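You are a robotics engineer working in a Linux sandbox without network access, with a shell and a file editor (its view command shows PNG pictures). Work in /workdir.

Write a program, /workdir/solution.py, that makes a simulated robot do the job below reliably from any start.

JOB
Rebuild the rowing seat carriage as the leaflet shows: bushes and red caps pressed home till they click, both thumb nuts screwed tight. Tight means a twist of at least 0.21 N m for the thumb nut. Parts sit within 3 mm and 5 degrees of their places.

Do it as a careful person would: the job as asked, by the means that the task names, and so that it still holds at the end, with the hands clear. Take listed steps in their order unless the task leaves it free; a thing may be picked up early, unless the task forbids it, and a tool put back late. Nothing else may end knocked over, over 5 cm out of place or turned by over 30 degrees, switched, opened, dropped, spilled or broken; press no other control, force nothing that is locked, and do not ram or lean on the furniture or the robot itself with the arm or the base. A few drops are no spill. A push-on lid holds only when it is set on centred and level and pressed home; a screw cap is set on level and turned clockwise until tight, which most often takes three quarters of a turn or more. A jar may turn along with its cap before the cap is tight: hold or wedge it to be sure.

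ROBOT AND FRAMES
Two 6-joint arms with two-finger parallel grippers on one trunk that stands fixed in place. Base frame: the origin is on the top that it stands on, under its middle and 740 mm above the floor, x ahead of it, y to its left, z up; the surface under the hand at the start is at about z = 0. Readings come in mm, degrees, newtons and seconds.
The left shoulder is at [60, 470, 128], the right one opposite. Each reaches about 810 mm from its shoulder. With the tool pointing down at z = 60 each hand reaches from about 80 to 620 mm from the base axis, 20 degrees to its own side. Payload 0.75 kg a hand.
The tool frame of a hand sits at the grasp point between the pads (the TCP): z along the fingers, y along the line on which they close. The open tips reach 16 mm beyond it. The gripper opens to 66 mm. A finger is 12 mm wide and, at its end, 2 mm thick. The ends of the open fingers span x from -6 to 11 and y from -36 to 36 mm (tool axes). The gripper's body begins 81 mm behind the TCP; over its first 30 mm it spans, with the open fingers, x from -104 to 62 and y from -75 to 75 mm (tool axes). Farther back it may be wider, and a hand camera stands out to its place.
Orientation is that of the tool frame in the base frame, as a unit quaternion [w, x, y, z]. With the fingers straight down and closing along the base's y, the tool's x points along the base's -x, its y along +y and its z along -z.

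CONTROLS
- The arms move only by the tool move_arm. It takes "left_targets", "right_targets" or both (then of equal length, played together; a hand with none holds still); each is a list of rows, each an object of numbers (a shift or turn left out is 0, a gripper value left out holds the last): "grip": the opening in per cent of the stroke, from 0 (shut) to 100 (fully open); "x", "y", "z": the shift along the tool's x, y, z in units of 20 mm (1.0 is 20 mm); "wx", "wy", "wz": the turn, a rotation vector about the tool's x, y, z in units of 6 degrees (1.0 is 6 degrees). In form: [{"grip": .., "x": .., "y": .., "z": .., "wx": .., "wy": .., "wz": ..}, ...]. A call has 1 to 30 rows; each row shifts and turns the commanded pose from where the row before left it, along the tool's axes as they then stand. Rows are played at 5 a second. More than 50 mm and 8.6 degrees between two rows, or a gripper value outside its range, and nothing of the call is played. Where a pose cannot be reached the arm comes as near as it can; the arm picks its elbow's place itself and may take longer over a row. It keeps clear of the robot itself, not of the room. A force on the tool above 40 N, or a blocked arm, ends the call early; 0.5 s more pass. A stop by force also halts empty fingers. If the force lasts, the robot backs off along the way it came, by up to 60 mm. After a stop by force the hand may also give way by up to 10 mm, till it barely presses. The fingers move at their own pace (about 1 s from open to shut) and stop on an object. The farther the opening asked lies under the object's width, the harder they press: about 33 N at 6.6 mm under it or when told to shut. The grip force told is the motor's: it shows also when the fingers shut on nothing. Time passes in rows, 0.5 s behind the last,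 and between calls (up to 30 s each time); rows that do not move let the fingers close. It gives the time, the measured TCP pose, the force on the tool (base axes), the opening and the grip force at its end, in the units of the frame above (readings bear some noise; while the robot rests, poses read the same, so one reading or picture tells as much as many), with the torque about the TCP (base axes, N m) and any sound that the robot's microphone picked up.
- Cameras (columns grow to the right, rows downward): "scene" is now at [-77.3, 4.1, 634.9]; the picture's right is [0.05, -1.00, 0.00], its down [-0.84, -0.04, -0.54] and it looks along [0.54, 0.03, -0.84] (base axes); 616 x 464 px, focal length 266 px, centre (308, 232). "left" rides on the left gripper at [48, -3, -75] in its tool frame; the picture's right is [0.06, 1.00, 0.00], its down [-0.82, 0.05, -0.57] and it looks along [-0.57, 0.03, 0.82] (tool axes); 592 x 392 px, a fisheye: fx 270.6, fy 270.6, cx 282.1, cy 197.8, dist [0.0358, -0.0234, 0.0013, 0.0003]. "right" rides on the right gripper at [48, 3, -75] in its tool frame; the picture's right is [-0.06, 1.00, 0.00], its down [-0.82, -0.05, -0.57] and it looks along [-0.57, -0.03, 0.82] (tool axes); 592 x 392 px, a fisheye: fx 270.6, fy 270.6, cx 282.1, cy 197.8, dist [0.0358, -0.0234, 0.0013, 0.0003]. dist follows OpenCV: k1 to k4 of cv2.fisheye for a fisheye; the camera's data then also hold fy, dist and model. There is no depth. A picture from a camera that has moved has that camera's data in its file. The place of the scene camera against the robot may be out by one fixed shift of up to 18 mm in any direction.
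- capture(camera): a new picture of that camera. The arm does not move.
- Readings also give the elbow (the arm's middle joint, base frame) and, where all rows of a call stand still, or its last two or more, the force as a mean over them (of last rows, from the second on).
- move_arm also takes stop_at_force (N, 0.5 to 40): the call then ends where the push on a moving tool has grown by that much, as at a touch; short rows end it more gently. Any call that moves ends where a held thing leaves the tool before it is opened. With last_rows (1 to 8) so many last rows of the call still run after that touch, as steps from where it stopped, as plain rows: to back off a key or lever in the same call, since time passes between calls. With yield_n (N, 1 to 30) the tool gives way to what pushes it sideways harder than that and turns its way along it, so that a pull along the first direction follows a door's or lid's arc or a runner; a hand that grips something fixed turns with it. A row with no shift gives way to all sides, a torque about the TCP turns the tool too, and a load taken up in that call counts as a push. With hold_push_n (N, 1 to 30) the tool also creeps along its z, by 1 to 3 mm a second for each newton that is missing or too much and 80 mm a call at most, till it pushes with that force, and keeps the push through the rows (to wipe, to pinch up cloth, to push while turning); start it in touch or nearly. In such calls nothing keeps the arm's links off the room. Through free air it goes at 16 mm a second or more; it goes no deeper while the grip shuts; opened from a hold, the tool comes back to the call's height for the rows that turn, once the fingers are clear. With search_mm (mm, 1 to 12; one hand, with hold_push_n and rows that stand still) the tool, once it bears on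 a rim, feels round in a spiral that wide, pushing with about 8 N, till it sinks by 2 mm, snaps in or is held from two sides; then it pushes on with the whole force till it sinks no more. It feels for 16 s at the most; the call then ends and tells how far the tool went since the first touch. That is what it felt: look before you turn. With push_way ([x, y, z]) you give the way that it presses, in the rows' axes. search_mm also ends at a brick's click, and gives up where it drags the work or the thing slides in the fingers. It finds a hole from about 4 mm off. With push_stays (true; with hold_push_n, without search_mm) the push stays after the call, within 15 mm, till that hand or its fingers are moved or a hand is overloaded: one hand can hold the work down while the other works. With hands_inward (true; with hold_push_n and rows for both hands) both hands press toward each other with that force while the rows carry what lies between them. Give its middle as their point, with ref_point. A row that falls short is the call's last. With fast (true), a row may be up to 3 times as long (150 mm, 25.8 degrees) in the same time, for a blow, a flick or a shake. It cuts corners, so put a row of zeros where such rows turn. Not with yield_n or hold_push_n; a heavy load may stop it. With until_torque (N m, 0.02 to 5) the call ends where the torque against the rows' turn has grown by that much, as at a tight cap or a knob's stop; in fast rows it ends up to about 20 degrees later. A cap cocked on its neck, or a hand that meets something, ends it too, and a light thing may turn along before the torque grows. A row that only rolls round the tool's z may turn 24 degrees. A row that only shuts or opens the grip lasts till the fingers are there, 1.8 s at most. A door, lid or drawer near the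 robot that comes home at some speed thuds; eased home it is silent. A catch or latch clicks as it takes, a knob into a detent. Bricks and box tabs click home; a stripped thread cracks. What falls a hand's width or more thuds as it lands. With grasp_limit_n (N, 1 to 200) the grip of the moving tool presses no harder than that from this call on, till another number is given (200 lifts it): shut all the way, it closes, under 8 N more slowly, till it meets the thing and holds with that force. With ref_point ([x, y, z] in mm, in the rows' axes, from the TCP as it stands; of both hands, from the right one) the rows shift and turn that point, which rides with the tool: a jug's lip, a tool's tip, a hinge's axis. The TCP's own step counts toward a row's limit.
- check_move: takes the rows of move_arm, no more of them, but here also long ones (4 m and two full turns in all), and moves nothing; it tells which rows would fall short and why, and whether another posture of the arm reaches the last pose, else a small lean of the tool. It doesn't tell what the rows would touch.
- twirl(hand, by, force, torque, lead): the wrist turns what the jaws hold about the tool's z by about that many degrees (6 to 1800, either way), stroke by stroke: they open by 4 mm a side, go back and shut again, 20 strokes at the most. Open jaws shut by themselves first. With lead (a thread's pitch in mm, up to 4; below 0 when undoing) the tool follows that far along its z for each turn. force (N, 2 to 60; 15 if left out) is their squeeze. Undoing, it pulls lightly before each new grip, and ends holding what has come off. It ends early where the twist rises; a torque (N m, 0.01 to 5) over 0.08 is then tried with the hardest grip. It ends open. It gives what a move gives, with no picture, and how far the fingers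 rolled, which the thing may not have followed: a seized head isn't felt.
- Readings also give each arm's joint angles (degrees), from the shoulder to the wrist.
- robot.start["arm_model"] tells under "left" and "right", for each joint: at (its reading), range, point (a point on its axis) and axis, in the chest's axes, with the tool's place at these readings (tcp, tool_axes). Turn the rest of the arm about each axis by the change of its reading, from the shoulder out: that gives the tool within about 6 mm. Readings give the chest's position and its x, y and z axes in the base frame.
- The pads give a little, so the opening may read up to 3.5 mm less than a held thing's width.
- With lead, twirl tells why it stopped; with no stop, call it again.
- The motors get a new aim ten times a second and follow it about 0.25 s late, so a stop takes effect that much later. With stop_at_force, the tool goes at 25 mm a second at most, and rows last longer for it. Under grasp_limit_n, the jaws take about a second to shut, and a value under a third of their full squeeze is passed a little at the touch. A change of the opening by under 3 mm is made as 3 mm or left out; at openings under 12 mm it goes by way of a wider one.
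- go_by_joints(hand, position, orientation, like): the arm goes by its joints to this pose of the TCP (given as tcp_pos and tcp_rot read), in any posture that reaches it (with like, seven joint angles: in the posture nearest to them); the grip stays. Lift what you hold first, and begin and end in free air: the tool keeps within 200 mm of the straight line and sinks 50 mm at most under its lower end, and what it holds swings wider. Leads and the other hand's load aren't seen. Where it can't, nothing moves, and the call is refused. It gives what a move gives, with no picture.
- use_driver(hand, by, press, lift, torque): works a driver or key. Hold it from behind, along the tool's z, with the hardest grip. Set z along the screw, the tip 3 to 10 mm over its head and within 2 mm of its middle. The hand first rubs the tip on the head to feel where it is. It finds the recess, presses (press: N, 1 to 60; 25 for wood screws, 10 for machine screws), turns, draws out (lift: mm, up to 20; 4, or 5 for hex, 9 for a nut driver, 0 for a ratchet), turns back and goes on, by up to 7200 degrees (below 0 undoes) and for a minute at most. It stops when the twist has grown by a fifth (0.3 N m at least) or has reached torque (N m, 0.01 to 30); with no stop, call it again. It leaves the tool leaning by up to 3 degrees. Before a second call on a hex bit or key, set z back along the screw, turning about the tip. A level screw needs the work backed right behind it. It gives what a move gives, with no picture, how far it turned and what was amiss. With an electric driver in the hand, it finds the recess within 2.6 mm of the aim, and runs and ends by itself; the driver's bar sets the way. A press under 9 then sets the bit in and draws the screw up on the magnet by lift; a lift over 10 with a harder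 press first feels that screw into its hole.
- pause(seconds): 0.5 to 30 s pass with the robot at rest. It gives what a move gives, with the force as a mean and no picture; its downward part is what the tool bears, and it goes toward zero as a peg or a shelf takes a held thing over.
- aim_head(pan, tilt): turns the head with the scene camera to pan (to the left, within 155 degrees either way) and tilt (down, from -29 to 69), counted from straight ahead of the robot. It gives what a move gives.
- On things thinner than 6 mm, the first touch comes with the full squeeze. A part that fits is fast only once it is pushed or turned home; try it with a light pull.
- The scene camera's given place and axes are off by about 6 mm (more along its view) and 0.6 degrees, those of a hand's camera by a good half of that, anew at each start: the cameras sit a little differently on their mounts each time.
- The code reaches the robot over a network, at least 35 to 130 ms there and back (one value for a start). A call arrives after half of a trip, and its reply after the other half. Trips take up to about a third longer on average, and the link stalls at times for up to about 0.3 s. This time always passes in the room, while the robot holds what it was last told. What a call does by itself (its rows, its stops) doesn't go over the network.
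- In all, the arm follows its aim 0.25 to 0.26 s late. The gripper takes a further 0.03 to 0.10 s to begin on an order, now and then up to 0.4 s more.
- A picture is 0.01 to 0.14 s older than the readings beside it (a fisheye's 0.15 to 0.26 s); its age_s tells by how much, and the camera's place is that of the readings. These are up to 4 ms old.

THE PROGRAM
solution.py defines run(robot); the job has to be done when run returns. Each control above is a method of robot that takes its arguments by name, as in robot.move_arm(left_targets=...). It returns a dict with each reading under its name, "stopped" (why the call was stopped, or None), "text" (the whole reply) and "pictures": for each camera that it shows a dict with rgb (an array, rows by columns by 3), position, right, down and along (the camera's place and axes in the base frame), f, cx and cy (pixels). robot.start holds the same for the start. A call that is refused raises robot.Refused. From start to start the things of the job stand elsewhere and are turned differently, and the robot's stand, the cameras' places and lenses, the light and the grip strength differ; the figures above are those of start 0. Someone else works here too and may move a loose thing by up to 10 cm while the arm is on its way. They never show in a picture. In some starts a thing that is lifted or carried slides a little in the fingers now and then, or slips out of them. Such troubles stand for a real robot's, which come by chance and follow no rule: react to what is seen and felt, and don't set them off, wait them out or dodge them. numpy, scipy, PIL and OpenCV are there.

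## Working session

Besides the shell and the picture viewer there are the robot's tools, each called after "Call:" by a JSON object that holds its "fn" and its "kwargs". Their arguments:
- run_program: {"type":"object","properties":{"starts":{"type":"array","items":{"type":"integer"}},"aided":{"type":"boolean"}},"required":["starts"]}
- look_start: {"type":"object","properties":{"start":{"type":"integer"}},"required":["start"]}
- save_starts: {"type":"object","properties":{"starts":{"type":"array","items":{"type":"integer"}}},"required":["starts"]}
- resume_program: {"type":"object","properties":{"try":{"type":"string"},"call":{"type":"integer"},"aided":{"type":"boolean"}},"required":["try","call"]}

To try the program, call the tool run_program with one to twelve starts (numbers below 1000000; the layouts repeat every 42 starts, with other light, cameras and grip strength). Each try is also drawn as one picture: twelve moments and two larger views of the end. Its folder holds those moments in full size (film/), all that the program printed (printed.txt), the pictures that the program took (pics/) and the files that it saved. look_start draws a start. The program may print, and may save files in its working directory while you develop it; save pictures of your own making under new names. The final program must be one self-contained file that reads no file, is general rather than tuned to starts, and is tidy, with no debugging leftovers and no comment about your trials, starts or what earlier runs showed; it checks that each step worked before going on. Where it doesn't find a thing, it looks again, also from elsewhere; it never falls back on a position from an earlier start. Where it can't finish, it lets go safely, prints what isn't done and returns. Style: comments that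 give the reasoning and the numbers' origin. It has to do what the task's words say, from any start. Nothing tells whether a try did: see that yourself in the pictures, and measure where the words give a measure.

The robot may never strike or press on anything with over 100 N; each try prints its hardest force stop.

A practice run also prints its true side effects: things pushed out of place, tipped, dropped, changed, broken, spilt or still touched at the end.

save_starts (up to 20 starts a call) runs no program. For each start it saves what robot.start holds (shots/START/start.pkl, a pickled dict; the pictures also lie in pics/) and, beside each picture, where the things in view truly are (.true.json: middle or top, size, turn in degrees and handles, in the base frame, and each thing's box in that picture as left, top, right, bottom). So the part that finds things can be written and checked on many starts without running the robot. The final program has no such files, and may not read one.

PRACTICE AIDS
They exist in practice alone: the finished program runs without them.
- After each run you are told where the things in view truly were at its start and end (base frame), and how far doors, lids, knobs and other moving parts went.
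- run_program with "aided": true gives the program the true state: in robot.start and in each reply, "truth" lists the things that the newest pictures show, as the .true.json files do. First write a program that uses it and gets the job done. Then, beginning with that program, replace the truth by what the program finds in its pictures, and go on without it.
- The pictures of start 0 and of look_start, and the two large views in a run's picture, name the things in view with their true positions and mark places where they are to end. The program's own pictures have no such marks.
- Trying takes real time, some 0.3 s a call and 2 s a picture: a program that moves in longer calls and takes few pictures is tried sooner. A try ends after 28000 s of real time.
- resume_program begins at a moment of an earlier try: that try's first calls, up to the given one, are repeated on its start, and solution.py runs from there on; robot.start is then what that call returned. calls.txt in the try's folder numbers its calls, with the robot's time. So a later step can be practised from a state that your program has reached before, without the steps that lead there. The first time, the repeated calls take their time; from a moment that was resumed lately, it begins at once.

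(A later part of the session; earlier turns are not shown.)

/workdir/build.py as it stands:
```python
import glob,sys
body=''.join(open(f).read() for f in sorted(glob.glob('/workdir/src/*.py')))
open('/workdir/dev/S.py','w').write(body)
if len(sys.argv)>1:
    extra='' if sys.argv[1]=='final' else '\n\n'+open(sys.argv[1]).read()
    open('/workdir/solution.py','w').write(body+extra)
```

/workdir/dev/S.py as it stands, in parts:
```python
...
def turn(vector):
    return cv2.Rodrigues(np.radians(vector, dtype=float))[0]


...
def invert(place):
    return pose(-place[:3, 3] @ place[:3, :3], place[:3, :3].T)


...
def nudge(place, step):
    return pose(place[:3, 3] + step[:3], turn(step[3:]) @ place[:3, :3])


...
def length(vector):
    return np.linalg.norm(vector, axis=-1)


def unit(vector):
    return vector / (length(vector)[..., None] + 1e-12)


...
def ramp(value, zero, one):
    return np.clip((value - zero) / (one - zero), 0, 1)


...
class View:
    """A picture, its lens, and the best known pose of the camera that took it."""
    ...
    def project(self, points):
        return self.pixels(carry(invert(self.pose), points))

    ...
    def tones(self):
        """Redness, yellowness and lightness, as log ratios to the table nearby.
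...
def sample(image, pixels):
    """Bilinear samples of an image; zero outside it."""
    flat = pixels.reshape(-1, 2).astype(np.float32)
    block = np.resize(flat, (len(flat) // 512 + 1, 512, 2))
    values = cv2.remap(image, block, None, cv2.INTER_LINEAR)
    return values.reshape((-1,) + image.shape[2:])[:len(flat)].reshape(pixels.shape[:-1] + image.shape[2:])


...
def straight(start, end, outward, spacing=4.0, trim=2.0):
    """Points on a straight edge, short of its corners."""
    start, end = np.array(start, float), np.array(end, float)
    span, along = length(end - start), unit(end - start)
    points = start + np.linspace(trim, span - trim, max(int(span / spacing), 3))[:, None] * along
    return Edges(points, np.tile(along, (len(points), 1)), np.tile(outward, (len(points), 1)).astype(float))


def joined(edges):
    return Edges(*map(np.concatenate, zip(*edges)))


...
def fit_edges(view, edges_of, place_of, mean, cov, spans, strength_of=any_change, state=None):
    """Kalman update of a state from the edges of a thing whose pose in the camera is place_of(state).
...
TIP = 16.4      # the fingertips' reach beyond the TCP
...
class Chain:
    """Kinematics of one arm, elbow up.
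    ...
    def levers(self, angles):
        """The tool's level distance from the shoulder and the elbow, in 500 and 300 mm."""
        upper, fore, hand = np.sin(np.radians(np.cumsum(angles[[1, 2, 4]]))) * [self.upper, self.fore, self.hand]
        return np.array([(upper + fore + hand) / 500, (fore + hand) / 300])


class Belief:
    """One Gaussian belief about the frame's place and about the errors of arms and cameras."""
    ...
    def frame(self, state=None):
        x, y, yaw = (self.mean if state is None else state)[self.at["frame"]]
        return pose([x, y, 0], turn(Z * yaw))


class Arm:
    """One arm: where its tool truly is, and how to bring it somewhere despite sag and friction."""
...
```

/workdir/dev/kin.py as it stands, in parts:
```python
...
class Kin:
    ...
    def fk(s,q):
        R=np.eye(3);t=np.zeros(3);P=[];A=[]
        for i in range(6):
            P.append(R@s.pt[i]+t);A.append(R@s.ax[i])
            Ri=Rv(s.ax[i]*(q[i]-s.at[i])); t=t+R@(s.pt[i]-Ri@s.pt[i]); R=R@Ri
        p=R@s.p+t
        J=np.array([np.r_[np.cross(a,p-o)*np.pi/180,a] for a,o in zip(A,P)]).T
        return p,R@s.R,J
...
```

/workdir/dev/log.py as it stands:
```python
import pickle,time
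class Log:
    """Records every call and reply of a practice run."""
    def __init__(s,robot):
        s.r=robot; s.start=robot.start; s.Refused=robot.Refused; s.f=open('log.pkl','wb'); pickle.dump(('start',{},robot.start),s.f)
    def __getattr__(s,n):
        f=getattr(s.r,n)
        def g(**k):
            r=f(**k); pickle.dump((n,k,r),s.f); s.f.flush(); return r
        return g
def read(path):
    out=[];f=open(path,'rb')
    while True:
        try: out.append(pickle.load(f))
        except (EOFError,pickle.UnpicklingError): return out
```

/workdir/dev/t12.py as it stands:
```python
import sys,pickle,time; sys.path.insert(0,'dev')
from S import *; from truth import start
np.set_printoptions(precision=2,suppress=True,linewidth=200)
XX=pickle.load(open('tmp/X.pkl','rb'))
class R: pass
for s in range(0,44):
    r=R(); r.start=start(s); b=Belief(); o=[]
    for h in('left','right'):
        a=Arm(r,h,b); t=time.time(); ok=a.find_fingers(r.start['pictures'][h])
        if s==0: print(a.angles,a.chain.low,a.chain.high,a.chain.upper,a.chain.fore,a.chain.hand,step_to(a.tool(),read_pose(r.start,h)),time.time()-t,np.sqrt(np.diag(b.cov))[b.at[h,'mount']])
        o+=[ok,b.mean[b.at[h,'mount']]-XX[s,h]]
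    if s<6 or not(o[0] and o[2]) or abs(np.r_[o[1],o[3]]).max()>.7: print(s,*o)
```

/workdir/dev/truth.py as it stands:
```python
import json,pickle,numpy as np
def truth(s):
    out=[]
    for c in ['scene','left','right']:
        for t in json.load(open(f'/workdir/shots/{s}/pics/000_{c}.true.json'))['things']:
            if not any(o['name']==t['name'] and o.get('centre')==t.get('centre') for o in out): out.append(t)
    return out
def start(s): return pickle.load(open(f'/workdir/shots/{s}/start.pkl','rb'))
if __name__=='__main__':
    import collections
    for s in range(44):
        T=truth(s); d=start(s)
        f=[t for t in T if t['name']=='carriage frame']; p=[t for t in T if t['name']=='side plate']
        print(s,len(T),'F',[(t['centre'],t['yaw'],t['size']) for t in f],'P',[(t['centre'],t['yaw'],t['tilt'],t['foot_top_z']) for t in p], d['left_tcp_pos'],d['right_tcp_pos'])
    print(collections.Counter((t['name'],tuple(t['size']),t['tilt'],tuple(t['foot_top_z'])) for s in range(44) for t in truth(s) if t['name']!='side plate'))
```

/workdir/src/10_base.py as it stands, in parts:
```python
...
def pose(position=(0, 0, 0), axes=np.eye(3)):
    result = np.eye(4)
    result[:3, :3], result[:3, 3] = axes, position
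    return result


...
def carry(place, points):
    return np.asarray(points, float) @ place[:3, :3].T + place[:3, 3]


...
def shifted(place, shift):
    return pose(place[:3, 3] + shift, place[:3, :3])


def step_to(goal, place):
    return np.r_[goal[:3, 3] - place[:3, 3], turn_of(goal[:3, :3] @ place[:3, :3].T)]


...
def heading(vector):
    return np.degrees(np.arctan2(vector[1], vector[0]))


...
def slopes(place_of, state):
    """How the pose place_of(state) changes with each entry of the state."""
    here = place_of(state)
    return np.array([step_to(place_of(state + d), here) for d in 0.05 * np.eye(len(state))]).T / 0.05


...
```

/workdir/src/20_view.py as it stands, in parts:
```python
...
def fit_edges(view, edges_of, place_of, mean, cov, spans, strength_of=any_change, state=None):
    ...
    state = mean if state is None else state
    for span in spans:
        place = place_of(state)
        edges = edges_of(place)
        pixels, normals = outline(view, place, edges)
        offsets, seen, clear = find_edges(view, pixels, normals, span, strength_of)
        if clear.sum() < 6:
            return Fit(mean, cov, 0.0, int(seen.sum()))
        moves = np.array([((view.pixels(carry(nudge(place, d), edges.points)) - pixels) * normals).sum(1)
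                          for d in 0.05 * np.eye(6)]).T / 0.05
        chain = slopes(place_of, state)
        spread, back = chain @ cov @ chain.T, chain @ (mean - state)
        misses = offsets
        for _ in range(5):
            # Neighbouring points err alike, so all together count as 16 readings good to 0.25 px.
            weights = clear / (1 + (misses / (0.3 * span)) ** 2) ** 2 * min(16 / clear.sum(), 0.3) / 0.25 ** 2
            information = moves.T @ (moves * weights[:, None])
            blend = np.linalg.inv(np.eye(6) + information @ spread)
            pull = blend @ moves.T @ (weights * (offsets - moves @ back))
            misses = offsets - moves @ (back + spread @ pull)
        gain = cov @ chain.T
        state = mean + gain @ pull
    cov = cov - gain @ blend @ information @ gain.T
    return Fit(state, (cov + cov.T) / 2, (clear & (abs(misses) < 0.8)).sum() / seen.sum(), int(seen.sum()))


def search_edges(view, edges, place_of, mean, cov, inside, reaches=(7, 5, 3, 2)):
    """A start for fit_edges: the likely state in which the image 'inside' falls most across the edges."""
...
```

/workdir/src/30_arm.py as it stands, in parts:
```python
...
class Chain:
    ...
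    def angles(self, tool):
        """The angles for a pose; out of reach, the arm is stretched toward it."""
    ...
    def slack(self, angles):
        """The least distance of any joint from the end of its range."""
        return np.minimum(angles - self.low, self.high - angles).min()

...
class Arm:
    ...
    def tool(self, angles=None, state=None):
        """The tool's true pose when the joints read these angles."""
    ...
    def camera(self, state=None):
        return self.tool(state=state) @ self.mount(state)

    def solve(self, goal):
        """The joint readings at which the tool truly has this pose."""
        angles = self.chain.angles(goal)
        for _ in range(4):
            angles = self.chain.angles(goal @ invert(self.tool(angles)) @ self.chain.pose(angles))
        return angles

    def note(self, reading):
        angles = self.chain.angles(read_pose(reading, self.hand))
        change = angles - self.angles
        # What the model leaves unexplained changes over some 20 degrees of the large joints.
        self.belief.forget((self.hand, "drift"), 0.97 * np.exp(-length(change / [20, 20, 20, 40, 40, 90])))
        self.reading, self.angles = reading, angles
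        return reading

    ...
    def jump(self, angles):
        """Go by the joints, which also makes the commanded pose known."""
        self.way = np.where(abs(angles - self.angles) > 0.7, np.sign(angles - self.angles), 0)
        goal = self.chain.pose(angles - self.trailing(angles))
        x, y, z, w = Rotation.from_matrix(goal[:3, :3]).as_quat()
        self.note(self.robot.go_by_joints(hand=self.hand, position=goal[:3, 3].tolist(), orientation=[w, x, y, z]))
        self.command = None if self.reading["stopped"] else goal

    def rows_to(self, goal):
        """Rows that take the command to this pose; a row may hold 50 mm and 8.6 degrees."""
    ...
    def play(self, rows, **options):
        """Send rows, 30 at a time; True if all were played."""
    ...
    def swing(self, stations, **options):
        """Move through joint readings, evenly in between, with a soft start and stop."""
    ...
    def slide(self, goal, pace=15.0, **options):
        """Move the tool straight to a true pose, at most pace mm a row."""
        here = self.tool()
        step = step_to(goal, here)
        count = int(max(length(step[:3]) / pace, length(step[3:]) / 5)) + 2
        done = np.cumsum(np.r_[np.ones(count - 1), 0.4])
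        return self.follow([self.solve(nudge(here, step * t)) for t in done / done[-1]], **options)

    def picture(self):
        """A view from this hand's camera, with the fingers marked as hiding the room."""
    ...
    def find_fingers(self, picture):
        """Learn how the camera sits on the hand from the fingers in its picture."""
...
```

```bash
cd /workdir; cat > src/40_things.py <<'E'


# ------------------------------------------------------------------ the frame
# Sizes were measured in close pictures. The frame's axes: origin on the table under
# its middle, x toward the side of the thick axles, y along its length.

DECK = 28.0                                     # top of the frame's plate
DECK_HALF = np.array([59.6, 95.6])              # where grey meets the tray's wood
TRAY_HALF = np.array([73.0, 109.0])
Pin = namedtuple("Pin", "x y radius top")
AXLES = [Pin(13.5, side * 70.0, 6.0, 101.5) for side in (1, -1)]
THIN_PINS = [Pin(-36.5, side * 36.0, 4.0, 104.5) for side in (1, -1)]


def rectangle(half, height):
    corners = np.array([[1, 1], [-1, 1], [-1, -1], [1, -1], [1, 1]]) * half
    return joined([straight([*a, height], [*b, height], [*unit(a + b), 0]) for a, b in zip(corners, corners[1:])])


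DECK_EDGES = rectangle(DECK_HALF, DECK)

# The part of the table that the arms can reach, as a grid of 4 mm cells.
CELL = 4.0
CORNER = np.array([-120.0, -640.0])
GROUND = np.stack(np.meshgrid(*map(np.arange, CORNER, [760, 640], [CELL] * 2), [0.0], indexing="ij"), -1)[:, :, 0]


def greyness(view):
    return ramp(-view.tones[..., :2].sum(-1), 0.12, 0.3)


def brownness(view):
    return ramp(view.tones[..., 0], 0.04, 0.14) * ramp(view.tones[..., 1], -0.1, 0)


def best_rectangle(layers, yaws):
    """Place and yaw of the best match of (map, half size, rim only, weight) layers on the grid."""
    offsets = np.stack(np.mgrid[-35:36, -35:36], -1) * CELL
    best = -np.inf, None, None
    for yaw in yaws:
        local, score = abs(offsets @ turn(Z * yaw)[:2, :2]), 0
        for image, half, rim, weight in layers:
            inside = (half - local).min(-1)
            kernel = ((inside > 0) & (inside < (rim or np.inf))).astype(np.float32)
            score = score + weight * cv2.filter2D(image, -1, kernel / kernel.sum(), borderType=cv2.BORDER_CONSTANT)
        cell = np.unravel_index(score.argmax(), score.shape)
        if score[cell] > best[0]:
            best = score[cell], GROUND[cell][:2], yaw
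    return best


def spot_frame(view):
    """Rough place and yaw of the frame: a grey plate in a brown rim. None if there is none."""
    pixels = view.project(GROUND + Z * DECK)
    grey, brown = sample(greyness(view), pixels), sample(brownness(view), pixels)
    score, place, yaw = best_rectangle([(grey, DECK_HALF, 0, 1), (brown - grey, TRAY_HALF, 13, 1)], range(-90, 90, 6))
    return np.r_[place, yaw] if score > 1.0 else None
E
python3 build.py; cat > dev/t13.py <<'E'
import sys,pickle,time; sys.path.insert(0,'dev')
import S; from S import *; from truth import start,truth
np.set_printoptions(precision=2,suppress=True,linewidth=200)
for s in range(0,44):
    v=View(start(s)['pictures']['scene']); t=time.time()
    pixels = v.project(GROUND + Z * DECK)
    grey, brown = sample(greyness(v), pixels), sample(brownness(v), pixels)
    sc,pl,yaw=best_rectangle([(grey, DECK_HALF, 0, 1), (brown - grey, TRAY_HALF, 13, 1)], range(-90, 90, 6))
    b=Belief(); b.mean[b.at['frame']]=np.r_[pl,yaw]
    f=lambda x: invert(nudge(v.pose,x[b.at['scene']]))@b.frame(x)
    fit=fit_edges(v,lambda _:DECK_EDGES,f,b.mean,b.cov,(3,2,1.5),to_wood)
    tr=[t['centre'] for t in truth(s) if t['name']=='carriage frame']
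    print(s,round(sc,2),pl,yaw,tr,round(fit.share,2),fit.state[:9],round(time.time()-t,2))
E
python3 dev/t13.py
```

```text
0 1.54 [324. -76.] 0 [[317.0, -80.0, 55.0]] 0.97 [310.12 -74.39  -0.21   1.25  -0.14  -7.42  -0.05   0.61   0.  ] 0.41
1 1.52 [ 264. -172.] 0 [] 0.95 [ 261.81 -171.46    0.06    0.2    -0.05   -0.48   -0.12    0.3     0.  ] 0.36
2 1.73 [248. -84.] 0 [[267.0, -80.0, 55.0]] 0.97 [250.75 -80.54   0.25  -0.25  -0.31  -1.62   0.21  -0.23  -0.01] 0.4
3 1.46 [328. -80.] 0 [[317.0, -80.0, 55.0]] 0.97 [322.63 -77.83   0.31   0.48  -0.2   -3.1    0.     0.18  -0.  ] 0.37
4 1.53 [316. -72.] 0 [[317.0, -80.0, 55.0]] 0.97 [303.4  -69.88   0.12   1.13  -0.19  -9.52  -0.05   0.48  -0.  ] 0.41
5 1.54 [324. -84.] 0 [] 0.95 [313.29 -83.74   0.18   0.96  -0.02  -4.44   0.02   0.54   0.  ] 0.38
6 1.44 [328. -84.] 0 [[317.0, -80.0, 55.0]] 0.95 [310.03 -80.78   0.08   1.62  -0.29 -13.95  -0.01   0.68  -0.  ] 0.34
7 1.55 [324. -92.] 0 [[317.0, -80.0, 55.0]] 0.97 [326.83 -92.17  -0.18  -0.25   0.02   6.64   0.02   0.06  -0.  ] 0.39
8 1.5 [324. -84.] 0 [[317.0, -80.0, 55.0]] 0.96 [314.22 -81.1   -0.14   0.88  -0.26  -9.04   0.06   0.42  -0.  ] 0.37
9 1.67 [324. -88.] 0 [[317.0, -80.0, 55.0]] 0.96 [317.12 -87.05  -0.04   0.62  -0.09  -9.     0.16   0.06   0.  ] 0.4
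10 1.44 [ 316. -144.] 0 [[317.0, -130.0, 55.0]] 0.97 [ 301.38 -140.91    0.11    1.32   -0.28  -10.33   -0.11    0.74    0.  ] 0.39
11 1.53 [280. -68.] 0 [[267.0, -80.0, 55.0]] 0.97 [268.99 -70.79  -0.15   0.99   0.25  -4.06  -0.2    0.55   0.01] 0.3
12 1.45 [332. -76.] 0 [[317.0, -80.0, 55.0]] 0.97 [319.99 -76.14   0.17   1.08   0.01 -10.     0.03   0.52   0.  ] 0.39
13 1.5 [316. -92.] 0 [[317.0, -80.0, 55.0]] 0.97 [305.03 -89.87  -0.21   0.99  -0.19  -9.17  -0.04   0.33   0.  ] 0.41
14 1.41 [328. -72.] 0 [[317.0, -80.0, 55.0]] 0.99 [313.1  -70.02   0.52   1.34  -0.18  -8.61   0.01   0.6   -0.  ] 0.42
15 1.44 [ 332. -148.] 0 [[317.0, -130.0, 55.0]] 0.97 [ 320.46 -143.95   -0.27    1.04   -0.36   -5.33    0.08    0.54   -0.  ] 0.43
16 1.75 [ 260. -136.] 0 [[267.0, -130.0, 55.0]] 0.95 [ 263.2  -137.63    0.02   -0.29    0.15    1.62   -0.03   -0.15    0.  ] 0.42
17 1.52 [328. -76.] 0 [[317.0, -80.0, 55.0]] 0.96 [320.21 -77.14   0.13   0.7    0.1   -2.3   -0.05   0.46   0.01] 0.42
18 1.58 [324. -88.] 0 [[317.0, -80.0, 55.0]] 0.96 [324.86 -89.25  -0.33  -0.08   0.11  -0.25  -0.     0.01   0.  ] 0.44
19 1.47 [328. -96.] 0 [[317.0, -80.0, 55.0]] 0.98 [308.58 -92.21  -0.17   1.75  -0.34 -12.27   0.11   0.82   0.  ] 0.44
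20 1.45 [332. -92.] 0 [[317.0, -80.0, 55.0]] 0.97 [320.44 -89.17   0.5    1.04  -0.25  -8.49   0.09   0.35  -0.  ] 0.39
21 1.51 [312. -68.] 0 [[317.0, -80.0, 55.0]] 0.95 [308.62 -71.12   0.72   0.3    0.28  -0.03  -0.22   0.39   0.01] 0.42
22 1.65 [312. -88.] 0 [[317.0, -80.0, 55.0]] 0.95 [306.18 -87.85  -0.02   0.52  -0.01  -7.2    0.13   0.22   0.  ] 0.42
23 1.5 [220. -80.] 0 [[217.0, -80.0, 55.0]] 1.0 [209.44 -79.77   0.47   0.95  -0.02  -9.03  -0.06   0.44   0.  ] 0.44
24 1.41 [324. -84.] 0 [[317.0, -80.0, 55.0]] 0.97 [308.01 -81.85   0.17   1.44  -0.19 -16.59   0.06   0.54   0.  ] 0.38
25 1.51 [264. -88.] 0 [[267.0, -80.0, 55.0]] 0.98 [260.58 -87.59   0.54   0.31  -0.04   3.    -0.09   0.35  -0.  ] 0.27
26 1.52 [320. -80.] 0 [[317.0, -80.0, 55.0]] 0.98 [303.72 -76.46   0.24   1.47  -0.32 -14.23   0.26   0.52  -0.  ] 0.45
27 1.5 [332. -88.] 0 [[317.0, -80.0, 55.0]] 0.95 [322.15 -87.91  -0.36   0.89  -0.01  -1.    -0.14   0.62   0.01] 0.44
28 1.48 [316. -80.] 0 [[317.0, -80.0, 55.0]] 0.97 [314.26 -78.53   0.21   0.16  -0.13   4.98   0.01   0.26  -0.  ] 0.27
29 1.52 [320. -76.] 0 [] 0.97 [314.33 -75.44   0.04   0.51  -0.05  -1.53  -0.09   0.44   0.  ] 0.35
30 1.51 [312. -84.] 0 [[317.0, -80.0, 55.0]] 0.97 [305.43 -83.45  -0.24   0.59  -0.05  -3.91  -0.09   0.33   0.  ] 0.32
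31 1.54 [320. -84.] 0 [[317.0, -80.0, 55.0]] 0.96 [311.61 -84.61  -0.4    0.76   0.05  -7.05  -0.26   0.43   0.01] 0.3
32 1.46 [328. -88.] 0 [[317.0, -80.0, 55.0]] 0.97 [313.96 -86.01  -0.45   1.26  -0.18  -8.36  -0.     0.7    0.  ] 0.34
33 1.61 [216. -88.] 0 [[217.0, -80.0, 55.0]] 1.0 [215.07 -88.    -0.11   0.08   0.     3.9    0.04   0.25   0.  ] 0.38
34 1.55 [220. -84.] 0 [[217.0, -80.0, 55.0]] 0.96 [213.36 -83.35  -0.41   0.6   -0.06  -7.09  -0.06   0.39   0.  ] 0.36
35 1.48 [320. -76.] 0 [[317.0, -80.0, 55.0]] 0.97 [319.04 -75.86   0.3    0.09  -0.01  -0.05   0.18   0.04  -0.  ] 0.37
36 1.47 [ 272. -140.] 0 [[267.0, -130.0, 55.0]] 0.97 [ 263.29 -139.97   -0.29    0.78   -0.     -6.97   -0.      0.53    0.01] 0.36
37 1.38 [316. -84.] 0 [[317.0, -80.0, 55.0]] 0.96 [298.41 -79.54   0.51   1.58  -0.4  -14.87   0.08   0.7   -0.01] 0.38
38 1.46 [268. -84.] 0 [[267.0, -80.0, 55.0]] 0.96 [258.87 -81.13   0.12   0.82  -0.26  -8.7   -0.01   0.46  -0.  ] 0.35
39 1.47 [328. -64.] 0 [[317.0, -80.0, 55.0]] 0.97 [313.35 -64.03  -0.24   1.32   0.    -7.38  -0.11   0.7    0.01] 0.38
40 1.54 [320. -80.] 0 [[317.0, -80.0, 55.0]] 0.96 [318.79 -77.28   0.01   0.11  -0.25   0.35   0.08   0.22  -0.01] 0.38
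41 1.51 [324. -72.] 0 [[317.0, -80.0, 55.0]] 0.96 [308.92 -71.52  -0.52   1.36  -0.04 -14.53  -0.12   0.42   0.01] 0.37
42 1.39 [336. -88.] 0 [[317.0, -80.0, 55.0]] 0.95 [316.76 -83.74  -0.23   1.73  -0.38 -12.48   0.07   0.7    0.  ] 0.28
43 1.54 [ 288. -176.] 0 [] 0.96 [ 269.47 -170.47    0.37    1.67   -0.5   -12.72    0.03    0.76    0.01] 0.27
```

```bash
cd /workdir; python3 - <<'E'
s=open('src/20_view.py').read()
old=s[s.index("        moves = np.array([((view.pixels"):s.index("    cov = cov - gain @ blend")]
new='''        moves = np.array([((view.pixels(carry(nudge(place, d), edges.points)) - pixels) * normals).sum(1) / 0.05
                          for d in 0.05 * np.eye(6)] + [np.ones(len(pixels))]).T
        # The seventh unknown: blur and shading make a whole outline look up to 0.25 px larger or smaller.
        chain = np.vstack([slopes(place_of, state), 0 * state])
        spread, back = chain @ cov @ chain.T + np.diag([0] * 6 + [0.25 ** 2]), chain @ (mean - state)
        misses = offsets
        for _ in range(5):
            # Neighbouring points err alike, so all together count as 16 readings good to 0.25 px.
            weights = clear / (1 + (misses / (0.3 * span)) ** 2) ** 2 * min(16 / clear.sum(), 0.3) / 0.25 ** 2
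            information = moves.T @ (moves * weights[:, None])
            blend = np.linalg.inv(np.eye(7) + information @ spread)
            pull = blend @ moves.T @ (weights * (offsets - moves @ back))
            misses = offsets - moves @ (back + spread @ pull)
        gain = cov @ chain.T
        state = mean + gain @ pull
'''
open('src/20_view.py','w').write(s.replace(old,new))
E
cat > dev/x1.py <<'E'
import sys; sys.path.insert(0,'/workdir/dev')
from log import Log
np.set_printoptions(precision=2,suppress=True,linewidth=200)
def leaning(yaw,tilt): return turn(Z*yaw)@turn(Y*(180-tilt))
def run(robot):
    robot=Log(robot); b=Belief(); arms={h:Arm(robot,h,b) for h in('left','right')}
    for h,a in arms.items():
        a.find_fingers(robot.start['pictures'][h])
    for h,a in arms.items():
        a.jump(a.chain.angles(pose(a.chain.shoulder*[1,1,0]+[170,0,330],leaning(0,0))))
    robot.aim_head(pan=0,tilt=60)
    v=View(robot.capture(camera='scene')['pictures']['scene'])
    b.mean[b.at['frame']]=spot_frame(v); c=np.r_[b.mean[:2],DECK]
    def look(a,tag):
        w=a.picture(); f=lambda x: invert(a.camera(x))@b.frame(x)
        before=invert(b.frame())@a.tool(); st=search_edges(w,DECK_EDGES,f,b.mean,b.cov,greyness(w))
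        fit=fit_edges(w,lambda _:DECK_EDGES,f,b.mean,b.cov,(4,2.5,1.5),to_wood,st)
        if fit.share>.5: b.mean,b.cov=fit.state,fit.cov
        print(a.hand,tag,round(fit.share,2),fit.count,step_to(invert(b.frame())@a.tool(),before))
    for h,views in(('right',[(0,0,150),(-50,0,140),(50,10,140),(0,25,150)]),('left',[(0,30,170),(35,35,170),(-35,35,170)])):
        a=arms[h]; home=a.angles; az=heading(c-a.chain.shoulder)
        for yaw,tilt,d in views:
            for more in range(0,40,5):
                R=leaning(az+yaw,tilt+more); g=pose(c-R@[5,0,d+2*more],R); q=a.solve(g)
                if a.chain.slack(q)>3: break
            a.swing([q]); print('   err',step_to(a.tool(),g),a.reading['stopped'],a.reading['time_s']); look(a,(yaw,tilt+more))
        if h=='right':
            for pin in AXLES[:1]+THIN_PINS[1:]:
                g=pose(carry(b.frame(),[pin.x,pin.y,pin.top+35]),leaning(az,0)); a.swing([a.solve(shifted(g,20*Z)),a.solve(g)])
                print('   err',step_to(a.tool(),g),a.reading['stopped']); look(a,'pin')
                a.slide(g); print('   err2',step_to(a.tool(),g))
        a.swing([home])
    print(b.mean[:3],[t['centre'] for t in robot.start['truth'] if t['name']=='carriage frame'])
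    for h in arms: print(h,[b.mean[b.at[h,n]] for n in('joints','base','sag','play')],arms[h].lag.T)
E
python3 build.py dev/x1.py; python3 dev/t12.py | tail -3
```

```text
3 True [-0.07  0.11 -0.01  0.04  0.03 -0.01] True [-0.01 -0.   -0.04 -0.01  0.01  0.  ]
4 True [ 0.02  0.09 -0.11  0.04 -0.01 -0.  ] True [-0.02 -0.14 -0.02 -0.07  0.01 -0.04]
5 True [-0.07  0.18 -0.17  0.07  0.07  0.02] True [ 0.03 -0.04 -0.01  0.   -0.03 -0.02]
```

Call:
{"fn": "run_program", "kwargs": {"starts": [0,1], "aided": true}}

```text
start 0: the program ran to its end; ended at 50 s after 26 calls; force stops 0; side effects: none; picture: runs/011_start0/film.png
truly, at the start (base frame, mm): side plate middle [385.0, -385.0, 26.0], turned -174.0 degrees; spacer ring middle [251.0, 77.0, 4.0], turned 8.0 degrees; seat roller middle [418.0, 88.0, 25.0], turned 82.0 degrees; guide roller middle [205.0, 165.0, 11.0], turned 173.0 degrees; spacer sleeve middle [91.0, 181.0, 20.0], turned -4.0 degrees; spacer ring middle [318.0, 59.0, 4.0], turned -110.0 degrees; seat roller middle [512.0, 197.0, 25.0], turned -59.0 degrees; guide roller middle [454.0, 9.0, 11.0], turned 9.0 degrees; spacer sleeve middle [212.0, 361.0, 20.0], turned 169.0 degrees; bronze bush middle [452.0, -138.0, 8.0], turned -17.0 degrees; thumb nut middle [285.0, -249.0, 13.0], turned -8.0 degrees; push cap middle [196.0, -63.0, 8.0], turned 121.0 degrees; bronze bush middle [441.0, 278.0, 8.0], turned -39.0 degrees; thumb nut middle [366.0, -227.0, 13.0], turned -76.0 degrees; push cap middle [169.0, -313.0, 8.0], turned -83.0 degrees; carriage frame middle [317.0, -80.0, 55.0], turned -90.0 degrees
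truly, at the end (base frame, mm): side plate middle [385.0, -385.0, 26.0], turned -174.0 degrees; spacer ring middle [251.0, 77.0, 4.0], turned 8.0 degrees; seat roller middle [418.0, 88.0, 25.0], turned 82.0 degrees; guide roller middle [205.0, 165.0, 11.0], turned 173.0 degrees; spacer sleeve middle [91.0, 181.0, 20.0], turned -4.0 degrees; spacer ring middle [318.0, 59.0, 4.0], turned -110.0 degrees; seat roller middle [512.0, 197.0, 25.0], turned -59.0 degrees; guide roller middle [454.0, 9.0, 11.0], turned 9.0 degrees; spacer sleeve middle [212.0, 361.0, 20.0], turned 169.0 degrees; bronze bush middle [452.0, -138.0, 8.0], turned -17.0 degrees; thumb nut middle [285.0, -249.0, 13.0], turned -8.0 degrees; push cap middle [196.0, -63.0, 8.0], turned 121.0 degrees; bronze bush middle [441.0, 278.0, 8.0], turned -39.0 degrees; thumb nut middle [366.0, -227.0, 13.0], turned -76.0 degrees; push cap middle [169.0, -313.0, 8.0], turned -83.0 degrees; yellow plate middle [405.0, 472.0, 59.0], turned 93.0 degrees
   err [ 2.12  1.15  4.9   0.36 -0.2  -0.36] None 9.3
right (0, 0) 0.97 106 [ 9.21  4.01  1.33 -1.81 -2.32  3.91]
   err [-0.19  0.8   0.21  0.32 -0.29  0.12] None 12.3
right (-50, 0) 0.95 126 [ 0.21  1.25  0.06  0.1  -0.15  0.06]
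   err [ 0.6   1.58  1.41  0.51 -0.31  0.03] None 16.9
right (50, 10) 0.93 104 [ 0.64 -0.44 -0.51 -0.14 -0.09 -0.05]
   err [-0.1   1.21  3.9   0.33 -0.23 -0.04] None 20.2
right (0, 25) 0.94 118 [-1.37 -0.63 -0.55 -0.31 -0.46 -0.07]
   err [-1.03  0.17  3.67  0.52 -0.29 -0.01] None
right pin 0.94 84 [ 0.58  0.05 -0.14  0.03 -0.02  0.03]
   err2 [-2.2  -0.94  2.78  0.3  -0.12  0.25]
   err [-0.14  1.9  -0.68 -0.08  0.12  0.19] None
right pin 0.94 128 [-0.78  0.28 -0.04  0.05  0.19 -0.06]
   err2 [ 0.52  0.99 -0.26  0.15  0.17  0.06]
   err [ 2.94 -0.72  5.48 -0.33 -0.2  -0.06] None 36.8
left (0, 30) 0.94 120 [ 4.66 -5.4   2.06 -0.7  -0.94 -1.76]
   err [-1.39 -2.21  2.96 -0.55  0.19 -0.26] None 40.4
left (35, 35) 0.93 135 [ 0.81 -0.05  2.18 -0.4  -0.29 -0.03]
   err [-0.45  1.19  1.34  0.34 -0.49 -0.05] None 45.4
left (-35, 35) 0.92 127 [-0.84  0.22 -0.73 -0.03  0.03 -0.2 ]
[315.2  -82.04  -0.2 ] [[317.0, -80.0, 55.0]]
left [array([-0.65, -0.41,  0.22,  0.73, -0.8 , -0.  ]), array([ 0.1 ,  0.23, -1.12, -0.07,  0.11,  0.  ]), array([-0.02,  0.05]), array([-0.03, -0.  , -0.  ,  0.02,  0.  , -0.01])] [[-0.02 -0.17 -0.12 -0.01  0.16 -0.04]
 [ 0.44  0.37  0.15  0.16  0.18  0.39]]
right [array([ 0.99, -0.18,  0.27, -2.9 , -0.12, -2.84]), array([-0.01, -0.17,  1.53, -0.01, -0.01,  0.  ]), array([0.02, 0.11]), array([-0.02, -0.02, -0.04, -0.02,  0.  , -0.02])] [[-0.02 -0.09 -0.06 -0.07 -0.09 -0.07]
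 [ 0.27  0.31  0.25  0.08  0.15  0.14]]

start 1: the program ran to its end; ended at 49 s after 26 calls; force stops 0; side effects: none; picture: runs/011_start1/film.png
truly, at the start (base frame, mm): side plate middle [416.0, -518.0, 22.0], turned 111.0 degrees; spacer ring middle [216.0, -25.0, 4.0], turned -59.0 degrees; seat roller middle [94.0, -139.0, 25.0], turned -43.0 degrees; guide roller middle [426.0, 122.0, 11.0], turned 84.0 degrees; spacer sleeve middle [180.0, -145.0, 20.0], turned 41.0 degrees; spacer ring middle [297.0, 140.0, 4.0], turned -24.0 degrees; seat roller middle [183.0, 262.0, 25.0], turned -15.0 degrees; guide roller middle [323.0, -28.0, 11.0], turned -76.0 degrees; spacer sleeve middle [484.0, 125.0, 20.0], turned -78.0 degrees; bronze bush middle [272.0, 28.0, 8.0], turned 135.0 degrees; thumb nut middle [222.0, -532.0, 13.0], turned 109.0 degrees; push cap middle [221.0, -367.0, 8.0], turned 45.0 degrees; bronze bush middle [439.0, -306.0, 8.0], turned -174.0 degrees; thumb nut middle [436.0, -194.0, 13.0], turned 55.0 degrees; push cap middle [283.0, -467.0, 8.0], turned -131.0 degrees; blue plate middle [355.0, 280.0, 53.0], turned 90.0 degrees
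truly, at the end (base frame, mm): side plate middle [416.0, -518.0, 22.0], turned 111.0 degrees; spacer ring middle [216.0, -25.0, 4.0], turned -59.0 degrees; seat roller middle [94.0, -139.0, 25.0], turned -43.0 degrees; guide roller middle [426.0, 122.0, 11.0], turned 84.0 degrees; spacer sleeve middle [180.0, -145.0, 20.0], turned 41.0 degrees; spacer ring middle [297.0, 140.0, 4.0], turned -24.0 degrees; seat roller middle [183.0, 262.0, 25.0], turned -15.0 degrees; guide roller middle [323.0, -28.0, 11.0], turned -76.0 degrees; spacer sleeve middle [484.0, 125.0, 20.0], turned -78.0 degrees; bronze bush middle [272.0, 28.0, 8.0], turned 135.0 degrees; thumb nut middle [222.0, -532.0, 13.0], turned 109.0 degrees; push cap middle [221.0, -367.0, 8.0], turned 45.0 degrees; bronze bush middle [439.0, -306.0, 8.0], turned -174.0 degrees; thumb nut middle [436.0, -194.0, 13.0], turned 55.0 degrees; push cap middle [283.0, -467.0, 8.0], turned -131.0 degrees; dumbbell bar middle [205.0, 630.0, 92.0], turned -90.0 degrees
   err [-2.8   2.86  0.9   0.15 -0.05  0.49] None 9.0
right (0, 0) 0.95 118 [-4.64 10.66  1.94  0.7   1.39  1.12]
   err [ 1.72 -1.07  0.38  0.24 -0.05 -0.01] None 11.9
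right (-50, 0) 0.94 145 [-0.49  0.33  0.1  -0.06 -0.02  0.11]
   err [ 0.48 -1.26  1.39  0.22 -0.29 -0.  ] None 16.6
right (50, 10) 0.91 109 [ 0.3  -0.32 -0.28  0.   -0.12  0.08]
   err [ 2.99 -1.67  3.02  0.42 -0.09 -0.24] None 20.0
right (0, 25) 0.91 119 [-0.95 -0.37 -0.38 -0.2  -0.22 -0.11]
   err [ 1.62  0.44  2.83  0.13 -0.37 -0.72] None
right pin 0.95 83 [ 0.68 -0.27  0.21  0.04 -0.09  0.01]
   err2 [ 1.35  0.21  1.15  0.1  -0.38 -0.36]
   err [ 0.98  1.99 -3.54 -0.45  0.22  0.21] None
right pin 0.92 124 [-0.32 -0.   -0.13  0.    0.14 -0.06]
   err2 [ 0.37 -0.26 -2.27 -0.57  0.08 -0.34]
   err [-3.14  2.36  6.98 -0.43 -0.03 -0.3 ] None 35.7
left (0, 30) 0.97 144 [ 2.87 13.72 -1.76  1.26  3.39  2.33]
   err [-0.66 -0.78  4.72 -0.55  0.31 -0.14] None 38.9
left (35, 35) 0.94 139 [-0.78  0.16  0.29 -0.41 -0.03  0.17]
   err [ 0.96  3.28 -3.82  0.73 -0.1   0.14] None 43.5
left (-35, 35) 0.93 142 [ 0.91  0.4   0.3  -0.08  0.05 -0.16]
[ 262.41 -178.31    0.4 ] []
left [array([ 0.97, -0.37,  0.16, -1.95,  2.37, -1.8 ]), array([ 0.26,  1.96, -0.43, -0.02,  0.03,  0.  ]), array([-0.04,  0.05]), array([ 0.02, -0.  , -0.  , -0.02, -0.03,  0.02])] [[ 0.04 -0.34  0.01 -0.07  0.14  0.1 ]
 [ 0.18  0.57  0.62  0.13  0.08  0.36]]
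right [array([ 0.12, -0.25,  0.02,  1.56,  0.26, -1.7 ]), array([-0.24, -1.85,  0.74,  0.01,  0.02,  0.  ]), array([-0.02,  0.11]), array([-0.03, -0.  , -0.01, -0.02, -0.  , -0.01])] [[-0.05 -0.24 -0.06  0.18 -0.03 -0.37]
 [ 0.18  0.29  0.49  0.17  0.09  0.28]]
```

```bash
cd /workdir; cat > dev/replay.py <<'E'
import sys; sys.path.insert(0,'/workdir/dev')
from S import *; from log import read
np.set_printoptions(precision=2,suppress=True,linewidth=200)
def jac(ch,q):
    return np.array([step_to(ch.pose(q+d),ch.pose(q)) for d in .01*np.eye(6)]).T/.01
def torques(ch,q,r,h):
    J=jac(ch,q); return (J[:3].T@np.array(r[h+'_force'])/1000+np.radians(J[3:]).T@np.array(r[h+'_torque']))*57.296
def commands(L,h):
    """yield (index, name, args, reply, list of commanded poses)"""
    cmd=None
    for i,(n,k,r) in enumerate(L):
        path=[]
        if n=='go_by_joints' and k['hand']==h:
            w,x,y,z=k['orientation']; cmd=pose(k['position'],Rotation.from_quat([x,y,z,w]).as_matrix()); path=[cmd]
        elif n=='move_arm' and h+'_targets' in k and cmd is not None:
            for row in k[h+'_targets']:
                cmd=cmd@pose([20*row.get(a,0) for a in 'xyz'],turn([6*row.get(a,0) for a in('wx','wy','wz')])); path.append(cmd)
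        if path: yield i,n,k,r,path
E
cat > dev/t14.py <<'E'
from replay import *
import pickle
from truth import start
import matplotlib
E
python3 -c "import matplotlib" ; cat > dev/t14.py <<'E'
from replay import *
import pickle
from truth import start
from kin import Kin
for s in(0,2,3,6):
    D=pickle.load(open(f'runs/010_start{s}/fr.pkl','rb')); st=start(s)
    for h in('left','right'):
        ch=Chain(st,h); K=Kin(st,h); cv=lambda q:ch.angles(pose(*K.fk(q)[:2]))
        E=[];T=[];Lv=[]
        for d in D:
            if d['h']!=h: continue
            q=cv(d['q']); c=cv(d['path'][-1]); E.append(q-c); T.append(torques(ch,q,{h+'_force':d['F'],h+'_torque':d['T']},h)); Lv.append(ch.levers(q))
        E,T,Lv=map(np.array,(E,T,Lv)); o=[]
        for j in range(6):
            A=np.c_[E[:,j],np.ones(len(E)),Lv if j in(1,2) else np.zeros((len(E),0))]
            x=np.linalg.lstsq(A,T[:,j],rcond=None)[0]; o.append(f"K{x[0]:.3f} {-x[1:]/x[0]} r{np.std(A@x-T[:,j]):.3f}/{T[:,j].std():.3f}")
        print(s,h,' | '.join(o))
E
cd /workdir; PYTHONPATH=dev python3 dev/t14.py
```

```text
Traceback (most recent call last):
  File "<string>", line 1, in <module>
    import matplotlib
ModuleNotFoundError: No module named 'matplotlib'
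Traceback (most recent call last):
  File "/workdir/dev/t14.py", line 1, in <module>
    from replay import *
  File "/workdir/dev/replay.py", line 2, in <module>
    from S import *; from log import read
    ^^^^^^^^^^^^^^^
  File "/workdir/dev/S.py", line 5, in <module>
    import cv2
ModuleNotFoundError: No module named 'cv2'
```

```bash
cd /workdir; echo $PYTHONPATH; python3 dev/t14.py
```

```text
0 left K0.274 [-0.06] r0.156/0.180 | K-0.083 [ 79.98   4.06 -82.94] r0.225/0.230 | K1.148 [ 0.7   0.54 -0.35] r0.372/0.740 | K0.355 [0.09] r0.141/0.145 | K-0.410 [-0.15] r0.376/0.394 | K0.069 [0.09] r0.030/0.040
0 right K0.158 [0.03] r0.179/0.187 | K-0.098 [ 205.41    4.58 -210.69] r0.288/0.315 | K1.338 [ 1.71 -1.04 -0.52] r0.438/0.836 | K-0.198 [0.04] r0.129/0.130 | K0.066 [-1.91] r0.453/0.453 | K0.073 [-0.05] r0.026/0.036
2 left K0.150 [-0.02] r0.148/0.155 | K-0.022 [ 262.21   13.9  -271.44] r0.196/0.202 | K1.220 [ 6.7  -1.76 -5.28] r0.314/0.668 | K-0.217 [-0.04] r0.118/0.120 | K-0.288 [0.66] r0.349/0.353 | K0.090 [-0.07] r0.024/0.040
2 right K0.167 [0.1] r0.153/0.159 | K-0.184 [-17.36   3.49  16.62] r0.270/0.298 | K1.573 [ 11.79  -0.91 -10.9 ] r0.378/0.927 | K-0.040 [0.02] r0.110/0.110 | K-0.369 [0.03] r0.554/0.559 | K0.082 [-0.11] r0.032/0.042
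3 left K0.263 [-0.02] r0.153/0.165 | K-0.159 [ 5.49  2.97 -6.49] r0.231/0.242 | K1.770 [ 1.74  0.   -1.17] r0.246/0.794 | K0.127 [-0.03] r0.115/0.116 | K-0.779 [-0.02] r0.428/0.443 | K0.115 [0.07] r0.027/0.044
3 right K0.281 [-0.07] r0.164/0.188 | K-0.343 [ 105.16   -0.05 -106.3 ] r0.254/0.300 | K1.401 [ 8.32 -0.24 -7.67] r0.502/0.823 | K0.155 [0.02] r0.116/0.116 | K-0.093 [-0.51] r0.537/0.537 | K0.075 [0.02] r0.023/0.033
6 left K0.187 [0.02] r0.135/0.150 | K0.073 [ 98.82  -7.93 -97.15] r0.202/0.208 | K1.367 [ 11.35  -1.65 -10.14] r0.227/0.625 | K-0.152 [-0.11] r0.132/0.133 | K-0.262 [0.32] r0.335/0.337 | K0.084 [-0.1] r0.025/0.037
6 right K0.371 [-0.04] r0.224/0.252 | K-0.152 [ 179.92   -1.15 -180.73] r0.345/0.374 | K1.568 [ 11.13  -0.45 -10.53] r0.420/0.921 | K-0.195 [0.02] r0.135/0.136 | K-0.856 [0.09] r0.623/0.652 | K0.097 [0.05] r0.024/0.042
```

```bash
cd /workdir; cat > dev/x2.py <<'E'
import sys,pickle; sys.path.insert(0,'/workdir/dev')
from log import Log
np.set_printoptions(precision=2,suppress=True,linewidth=220)
def leaning(yaw,tilt): return turn(Z*yaw)@turn(Y*(180-tilt))
def run(robot):
    robot=Log(robot); b=Belief(); arms={h:Arm(robot,h,b) for h in('left','right')}
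    A=list(arms.values())
    for a,s in zip(A,(1,-1)):
        a.jump(a.chain.angles(pose([300,s*150 if s<0 else 200,170],leaning(-s*50,0))))
    def both(qs,still=0):
        kw={}
        for a,path in zip(A,qs):
            kw[a.hand+'_targets']=sum([a.rows_to(a.chain.pose(q)) for q in path],[])+[{}]*still
        n=max(map(len,kw.values()))
        for v in kw.values(): v+=[{}]*(n-len(v))
        r=robot.move_arm(**kw)
        for a in A: a.note(r)
    c=[a.chain.angles(a.command) for a in A]; q0=[x.copy() for x in c]
    def show(tag): print(tag,*[f"c {x-z} q {a.angles-z}" for a,x,z in zip(A,c,q0)])
    d=np.array([1,-1,-1,1,1,1.])
    for n,stepsz in((12,.2),(14,-.2),(4,.6),(4,-.6)):
        for i in range(n):
            c=[x+d*stepsz for x in c]; both([[x] for x in c]); show(stepsz)
    for sg,n in((1,2),(-1,2),(1,6),(-1,6)):
        both([[x+sg*d*6*(k+1)/n for k in range(n)] for x in c]); c=[x+sg*d*6 for x in c]; show(f'big{n}')
        for k in range(2): both([[x] for x in c]); show('   wait')
    a=arms['right']; P=np.array([t['centre'][:2] for t in robot.start['truth']])
    spots=[np.array([x,y]) for x in(150,170) for y in range(-240,20,20)]; p=max(spots,key=lambda s:length(P-s).min())
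    g=pose([*p,TIP+25],leaning(heading(p-a.chain.shoulder[:2]),0)); a.swing([a.solve(shifted(g,120*Z)),a.solve(g)],opening=17)
    def tell(tag): print(tag,'cmd',None if a.command is None else step_to(a.command,g),'at',step_to(a.tool(),g),a.reading['right_force'],a.reading['right_torque'],a.reading['stopped'],a.reading['time_s'])
    tell('start')
    for dz in(-10,-10,-5,-5,-5,-5,-10,-10,-10,-10,10,20,20,40):
        if a.command is None: break
        a.play(a.rows_to(shifted(a.command,dz*Z))+[{},{}]); tell(dz)
    a.jump(a.solve(g)); a.slide(shifted(g,-22*Z)); tell('near'); keep=a.command
    for n in(10,30):
        a.play([{}]*15,hold_push_n=n); tell(f'push{n}'); print(a.reading['text'][:300])
        a.note(robot.pause(seconds=1)); tell('pause')
    a.play([{'z':-1}]*3+[{}]); tell('up')
E
python3 build.py dev/x2.py
```

```text
(no output)
```

Call:
{"fn": "run_program", "kwargs": {"starts": [0], "aided": true}}

```text
start 0: the program ran to its end; ended at 65 s after 62 calls; force stops 2, the hardest at 50 N; side effects: none; picture: runs/012_start0/film.png
truly, at the start (base frame, mm): side plate middle [385.0, -385.0, 26.0], turned -174.0 degrees; spacer ring middle [251.0, 77.0, 4.0], turned 8.0 degrees; seat roller middle [418.0, 88.0, 25.0], turned 82.0 degrees; guide roller middle [205.0, 165.0, 11.0], turned 173.0 degrees; spacer sleeve middle [91.0, 181.0, 20.0], turned -4.0 degrees; spacer ring middle [318.0, 59.0, 4.0], turned -110.0 degrees; seat roller middle [512.0, 197.0, 25.0], turned -59.0 degrees; guide roller middle [454.0, 9.0, 11.0], turned 9.0 degrees; spacer sleeve middle [212.0, 361.0, 20.0], turned 169.0 degrees; bronze bush middle [452.0, -138.0, 8.0], turned -17.0 degrees; thumb nut middle [285.0, -249.0, 13.0],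 turned -8.0 degrees; push cap middle [196.0, -63.0, 8.0], turned 121.0 degrees; bronze bush middle [441.0, 278.0, 8.0], turned -39.0 degrees; thumb nut middle [366.0, -227.0, 13.0], turned -76.0 degrees; push cap middle [169.0, -313.0, 8.0], turned -83.0 degrees; carriage frame middle [317.0, -80.0, 55.0], turned -90.0 degrees
truly, at the end (base frame, mm): side plate middle [385.0, -385.0, 26.0], turned -174.0 degrees; spacer ring middle [251.0, 77.0, 4.0], turned 8.0 degrees; seat roller middle [418.0, 88.0, 25.0], turned 82.0 degrees; guide roller middle [205.0, 165.0, 11.0], turned 173.0 degrees; spacer sleeve middle [91.0, 181.0, 20.0], turned -4.0 degrees; spacer ring middle [318.0, 59.0, 4.0], turned -110.0 degrees; seat roller middle [512.0, 197.0, 25.0], turned -59.0 degrees; guide roller middle [454.0, 9.0, 11.0], turned 9.0 degrees; spacer sleeve middle [212.0, 361.0, 20.0], turned 169.0 degrees; bronze bush middle [452.0, -138.0, 8.0], turned -17.0 degrees; thumb nut middle [285.0, -249.0, 13.0], turned -8.0 degrees; push cap middle [196.0, -63.0, 8.0], turned 121.0 degrees; bronze bush middle [441.0, 278.0, 8.0], turned -39.0 degrees; thumb nut middle [366.0, -227.0, 13.0], turned -76.0 degrees; push cap middle [169.0, -313.0, 8.0], turned -83.0 degrees; carriage frame middle [317.0, -80.0, 55.0], turned -90.0 degrees
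5.9
-10 cmd [-1.39  1.26 -8.45  0.39 -0.06  0.53] at [-0.1   0.7  -9.3   0.02  0.16  0.44] [1.3, 0.1, 0.3] [-0.03, 0.0, 0.05] None 47.1
-10 cmd [ -1.39   1.26 -18.45   0.39  -0.06   0.53] at [ -0.9    0.5  -18.     0.02   0.16   0.44] [-0.9, 0.8, 1.5] [-0.05, 0.02, 0.06] None 48.3
-5 cmd [ -1.39   1.26 -23.45   0.39  -0.06   0.53] at [ -1.     0.4  -24.    -0.07   0.09   0.44] [0.5, 0.4, 1.3] [-0.03, 0.01, 0.05] None 49.5
-5 cmd [ -1.39   1.26 -28.45   0.39  -0.06   0.53] at [ -1.1    0.2  -24.9    0.02   0.16   0.44] [-2.3, -4.1, 17.4] [-0.12, 0.2, 0.07] None 50.7
-5 cmd [ -1.39   1.26 -33.45   0.39  -0.06   0.53] at [ -1.1    0.2  -25.     0.09   0.07   0.44] [-2.4, -11.2, 33.4] [-0.24, 0.37, 0.11] None 51.9
-5 cmd None at [ -1.     0.1  -24.8    0.25   0.04   0.44] [-0.3, -0.2, 2.0] [0.02, 0.01, 0.05] stopped in row 2 (right hand): the force on the tool passed its limit at 48 N (the readings are from after the stop); the commanded pose is now the measured one 52.9
near cmd [  1.35  -0.58 -21.79   0.17  -0.11  -0.65] at [ -0.5   -0.8  -21.8   -0.16   0.02  -0.13] [-0.3, 0.2, 1.7] [-0.02, 0.0, 0.02] None 55.2
push10 cmd [  1.35  -0.58 -21.79   0.17  -0.11  -0.65] at [ -0.4   -0.9  -24.7   -0.16   0.02  -0.13] [-0.3, 0.2, 7.4] [0.04, 0.06, 0.07] None 58.8
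time_s: 58.8
left_tcp_pos: [297.1, 200.5, 171.9]
left_tcp_rot: [0.003, 0.423, 0.906, -0.006]
left_force: [0.1, 0.8, 0.2]
left_mean force: [-0.44, 0.31, -0.15]
left_torque: [-0.02, -0.03, -0.01]
left_width: 65.9
left_grip_force: 0.0
left_joint angles: [48.4, 0.5, 0.0, 100.2, 0.6, 78.8, -1.9]
left_elb
pause cmd [  1.35  -0.58 -21.79   0.17  -0.11  -0.65] at [ -0.4   -0.9  -24.7   -0.23   0.12  -0.22] [-0.2, 0.2, 6.2] [0.01, 0.02, 0.02] None 60.4
push30 cmd None at [ -0.5   -0.9  -24.6   -0.07   0.09  -0.22] [0.3, -0.8, 2.9] [-0.01, 0.07, 0.06] stopped in row 4 (right hand): the force on the tool passed its limit at 50 N (the readings are from after the stop); the commanded pose is now the measured one 61.7
time_s: 61.7
left_tcp_pos: [297.1, 200.5, 172.0]
left_tcp_rot: [0.003, 0.423, 0.906, -0.006]
left_force: [-1.1, 0.5, 0.2]
left_mean force: [-0.49, 0.3, 0.11]
left_torque: [-0.01, -0.07, 0.02]
left_width: 65.9
left_grip_force: 0.1
left_joint angles: [48.4, 0.5, 0.0, 100.2, 0.6, 78.8, -1.9]
left_elbow
pause cmd None at [ -0.5   -0.9  -24.6   -0.07   0.09  -0.22] [0.1, 1.1, 0.7] [-0.03, 0.02, 0.04] None 63.3
up cmd None at [-2.   -5.5  30.3  -1.1   0.33 -0.22] [0.8, -0.5, -1.8] [0.03, 0.01, -0.02] None 64.7
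```

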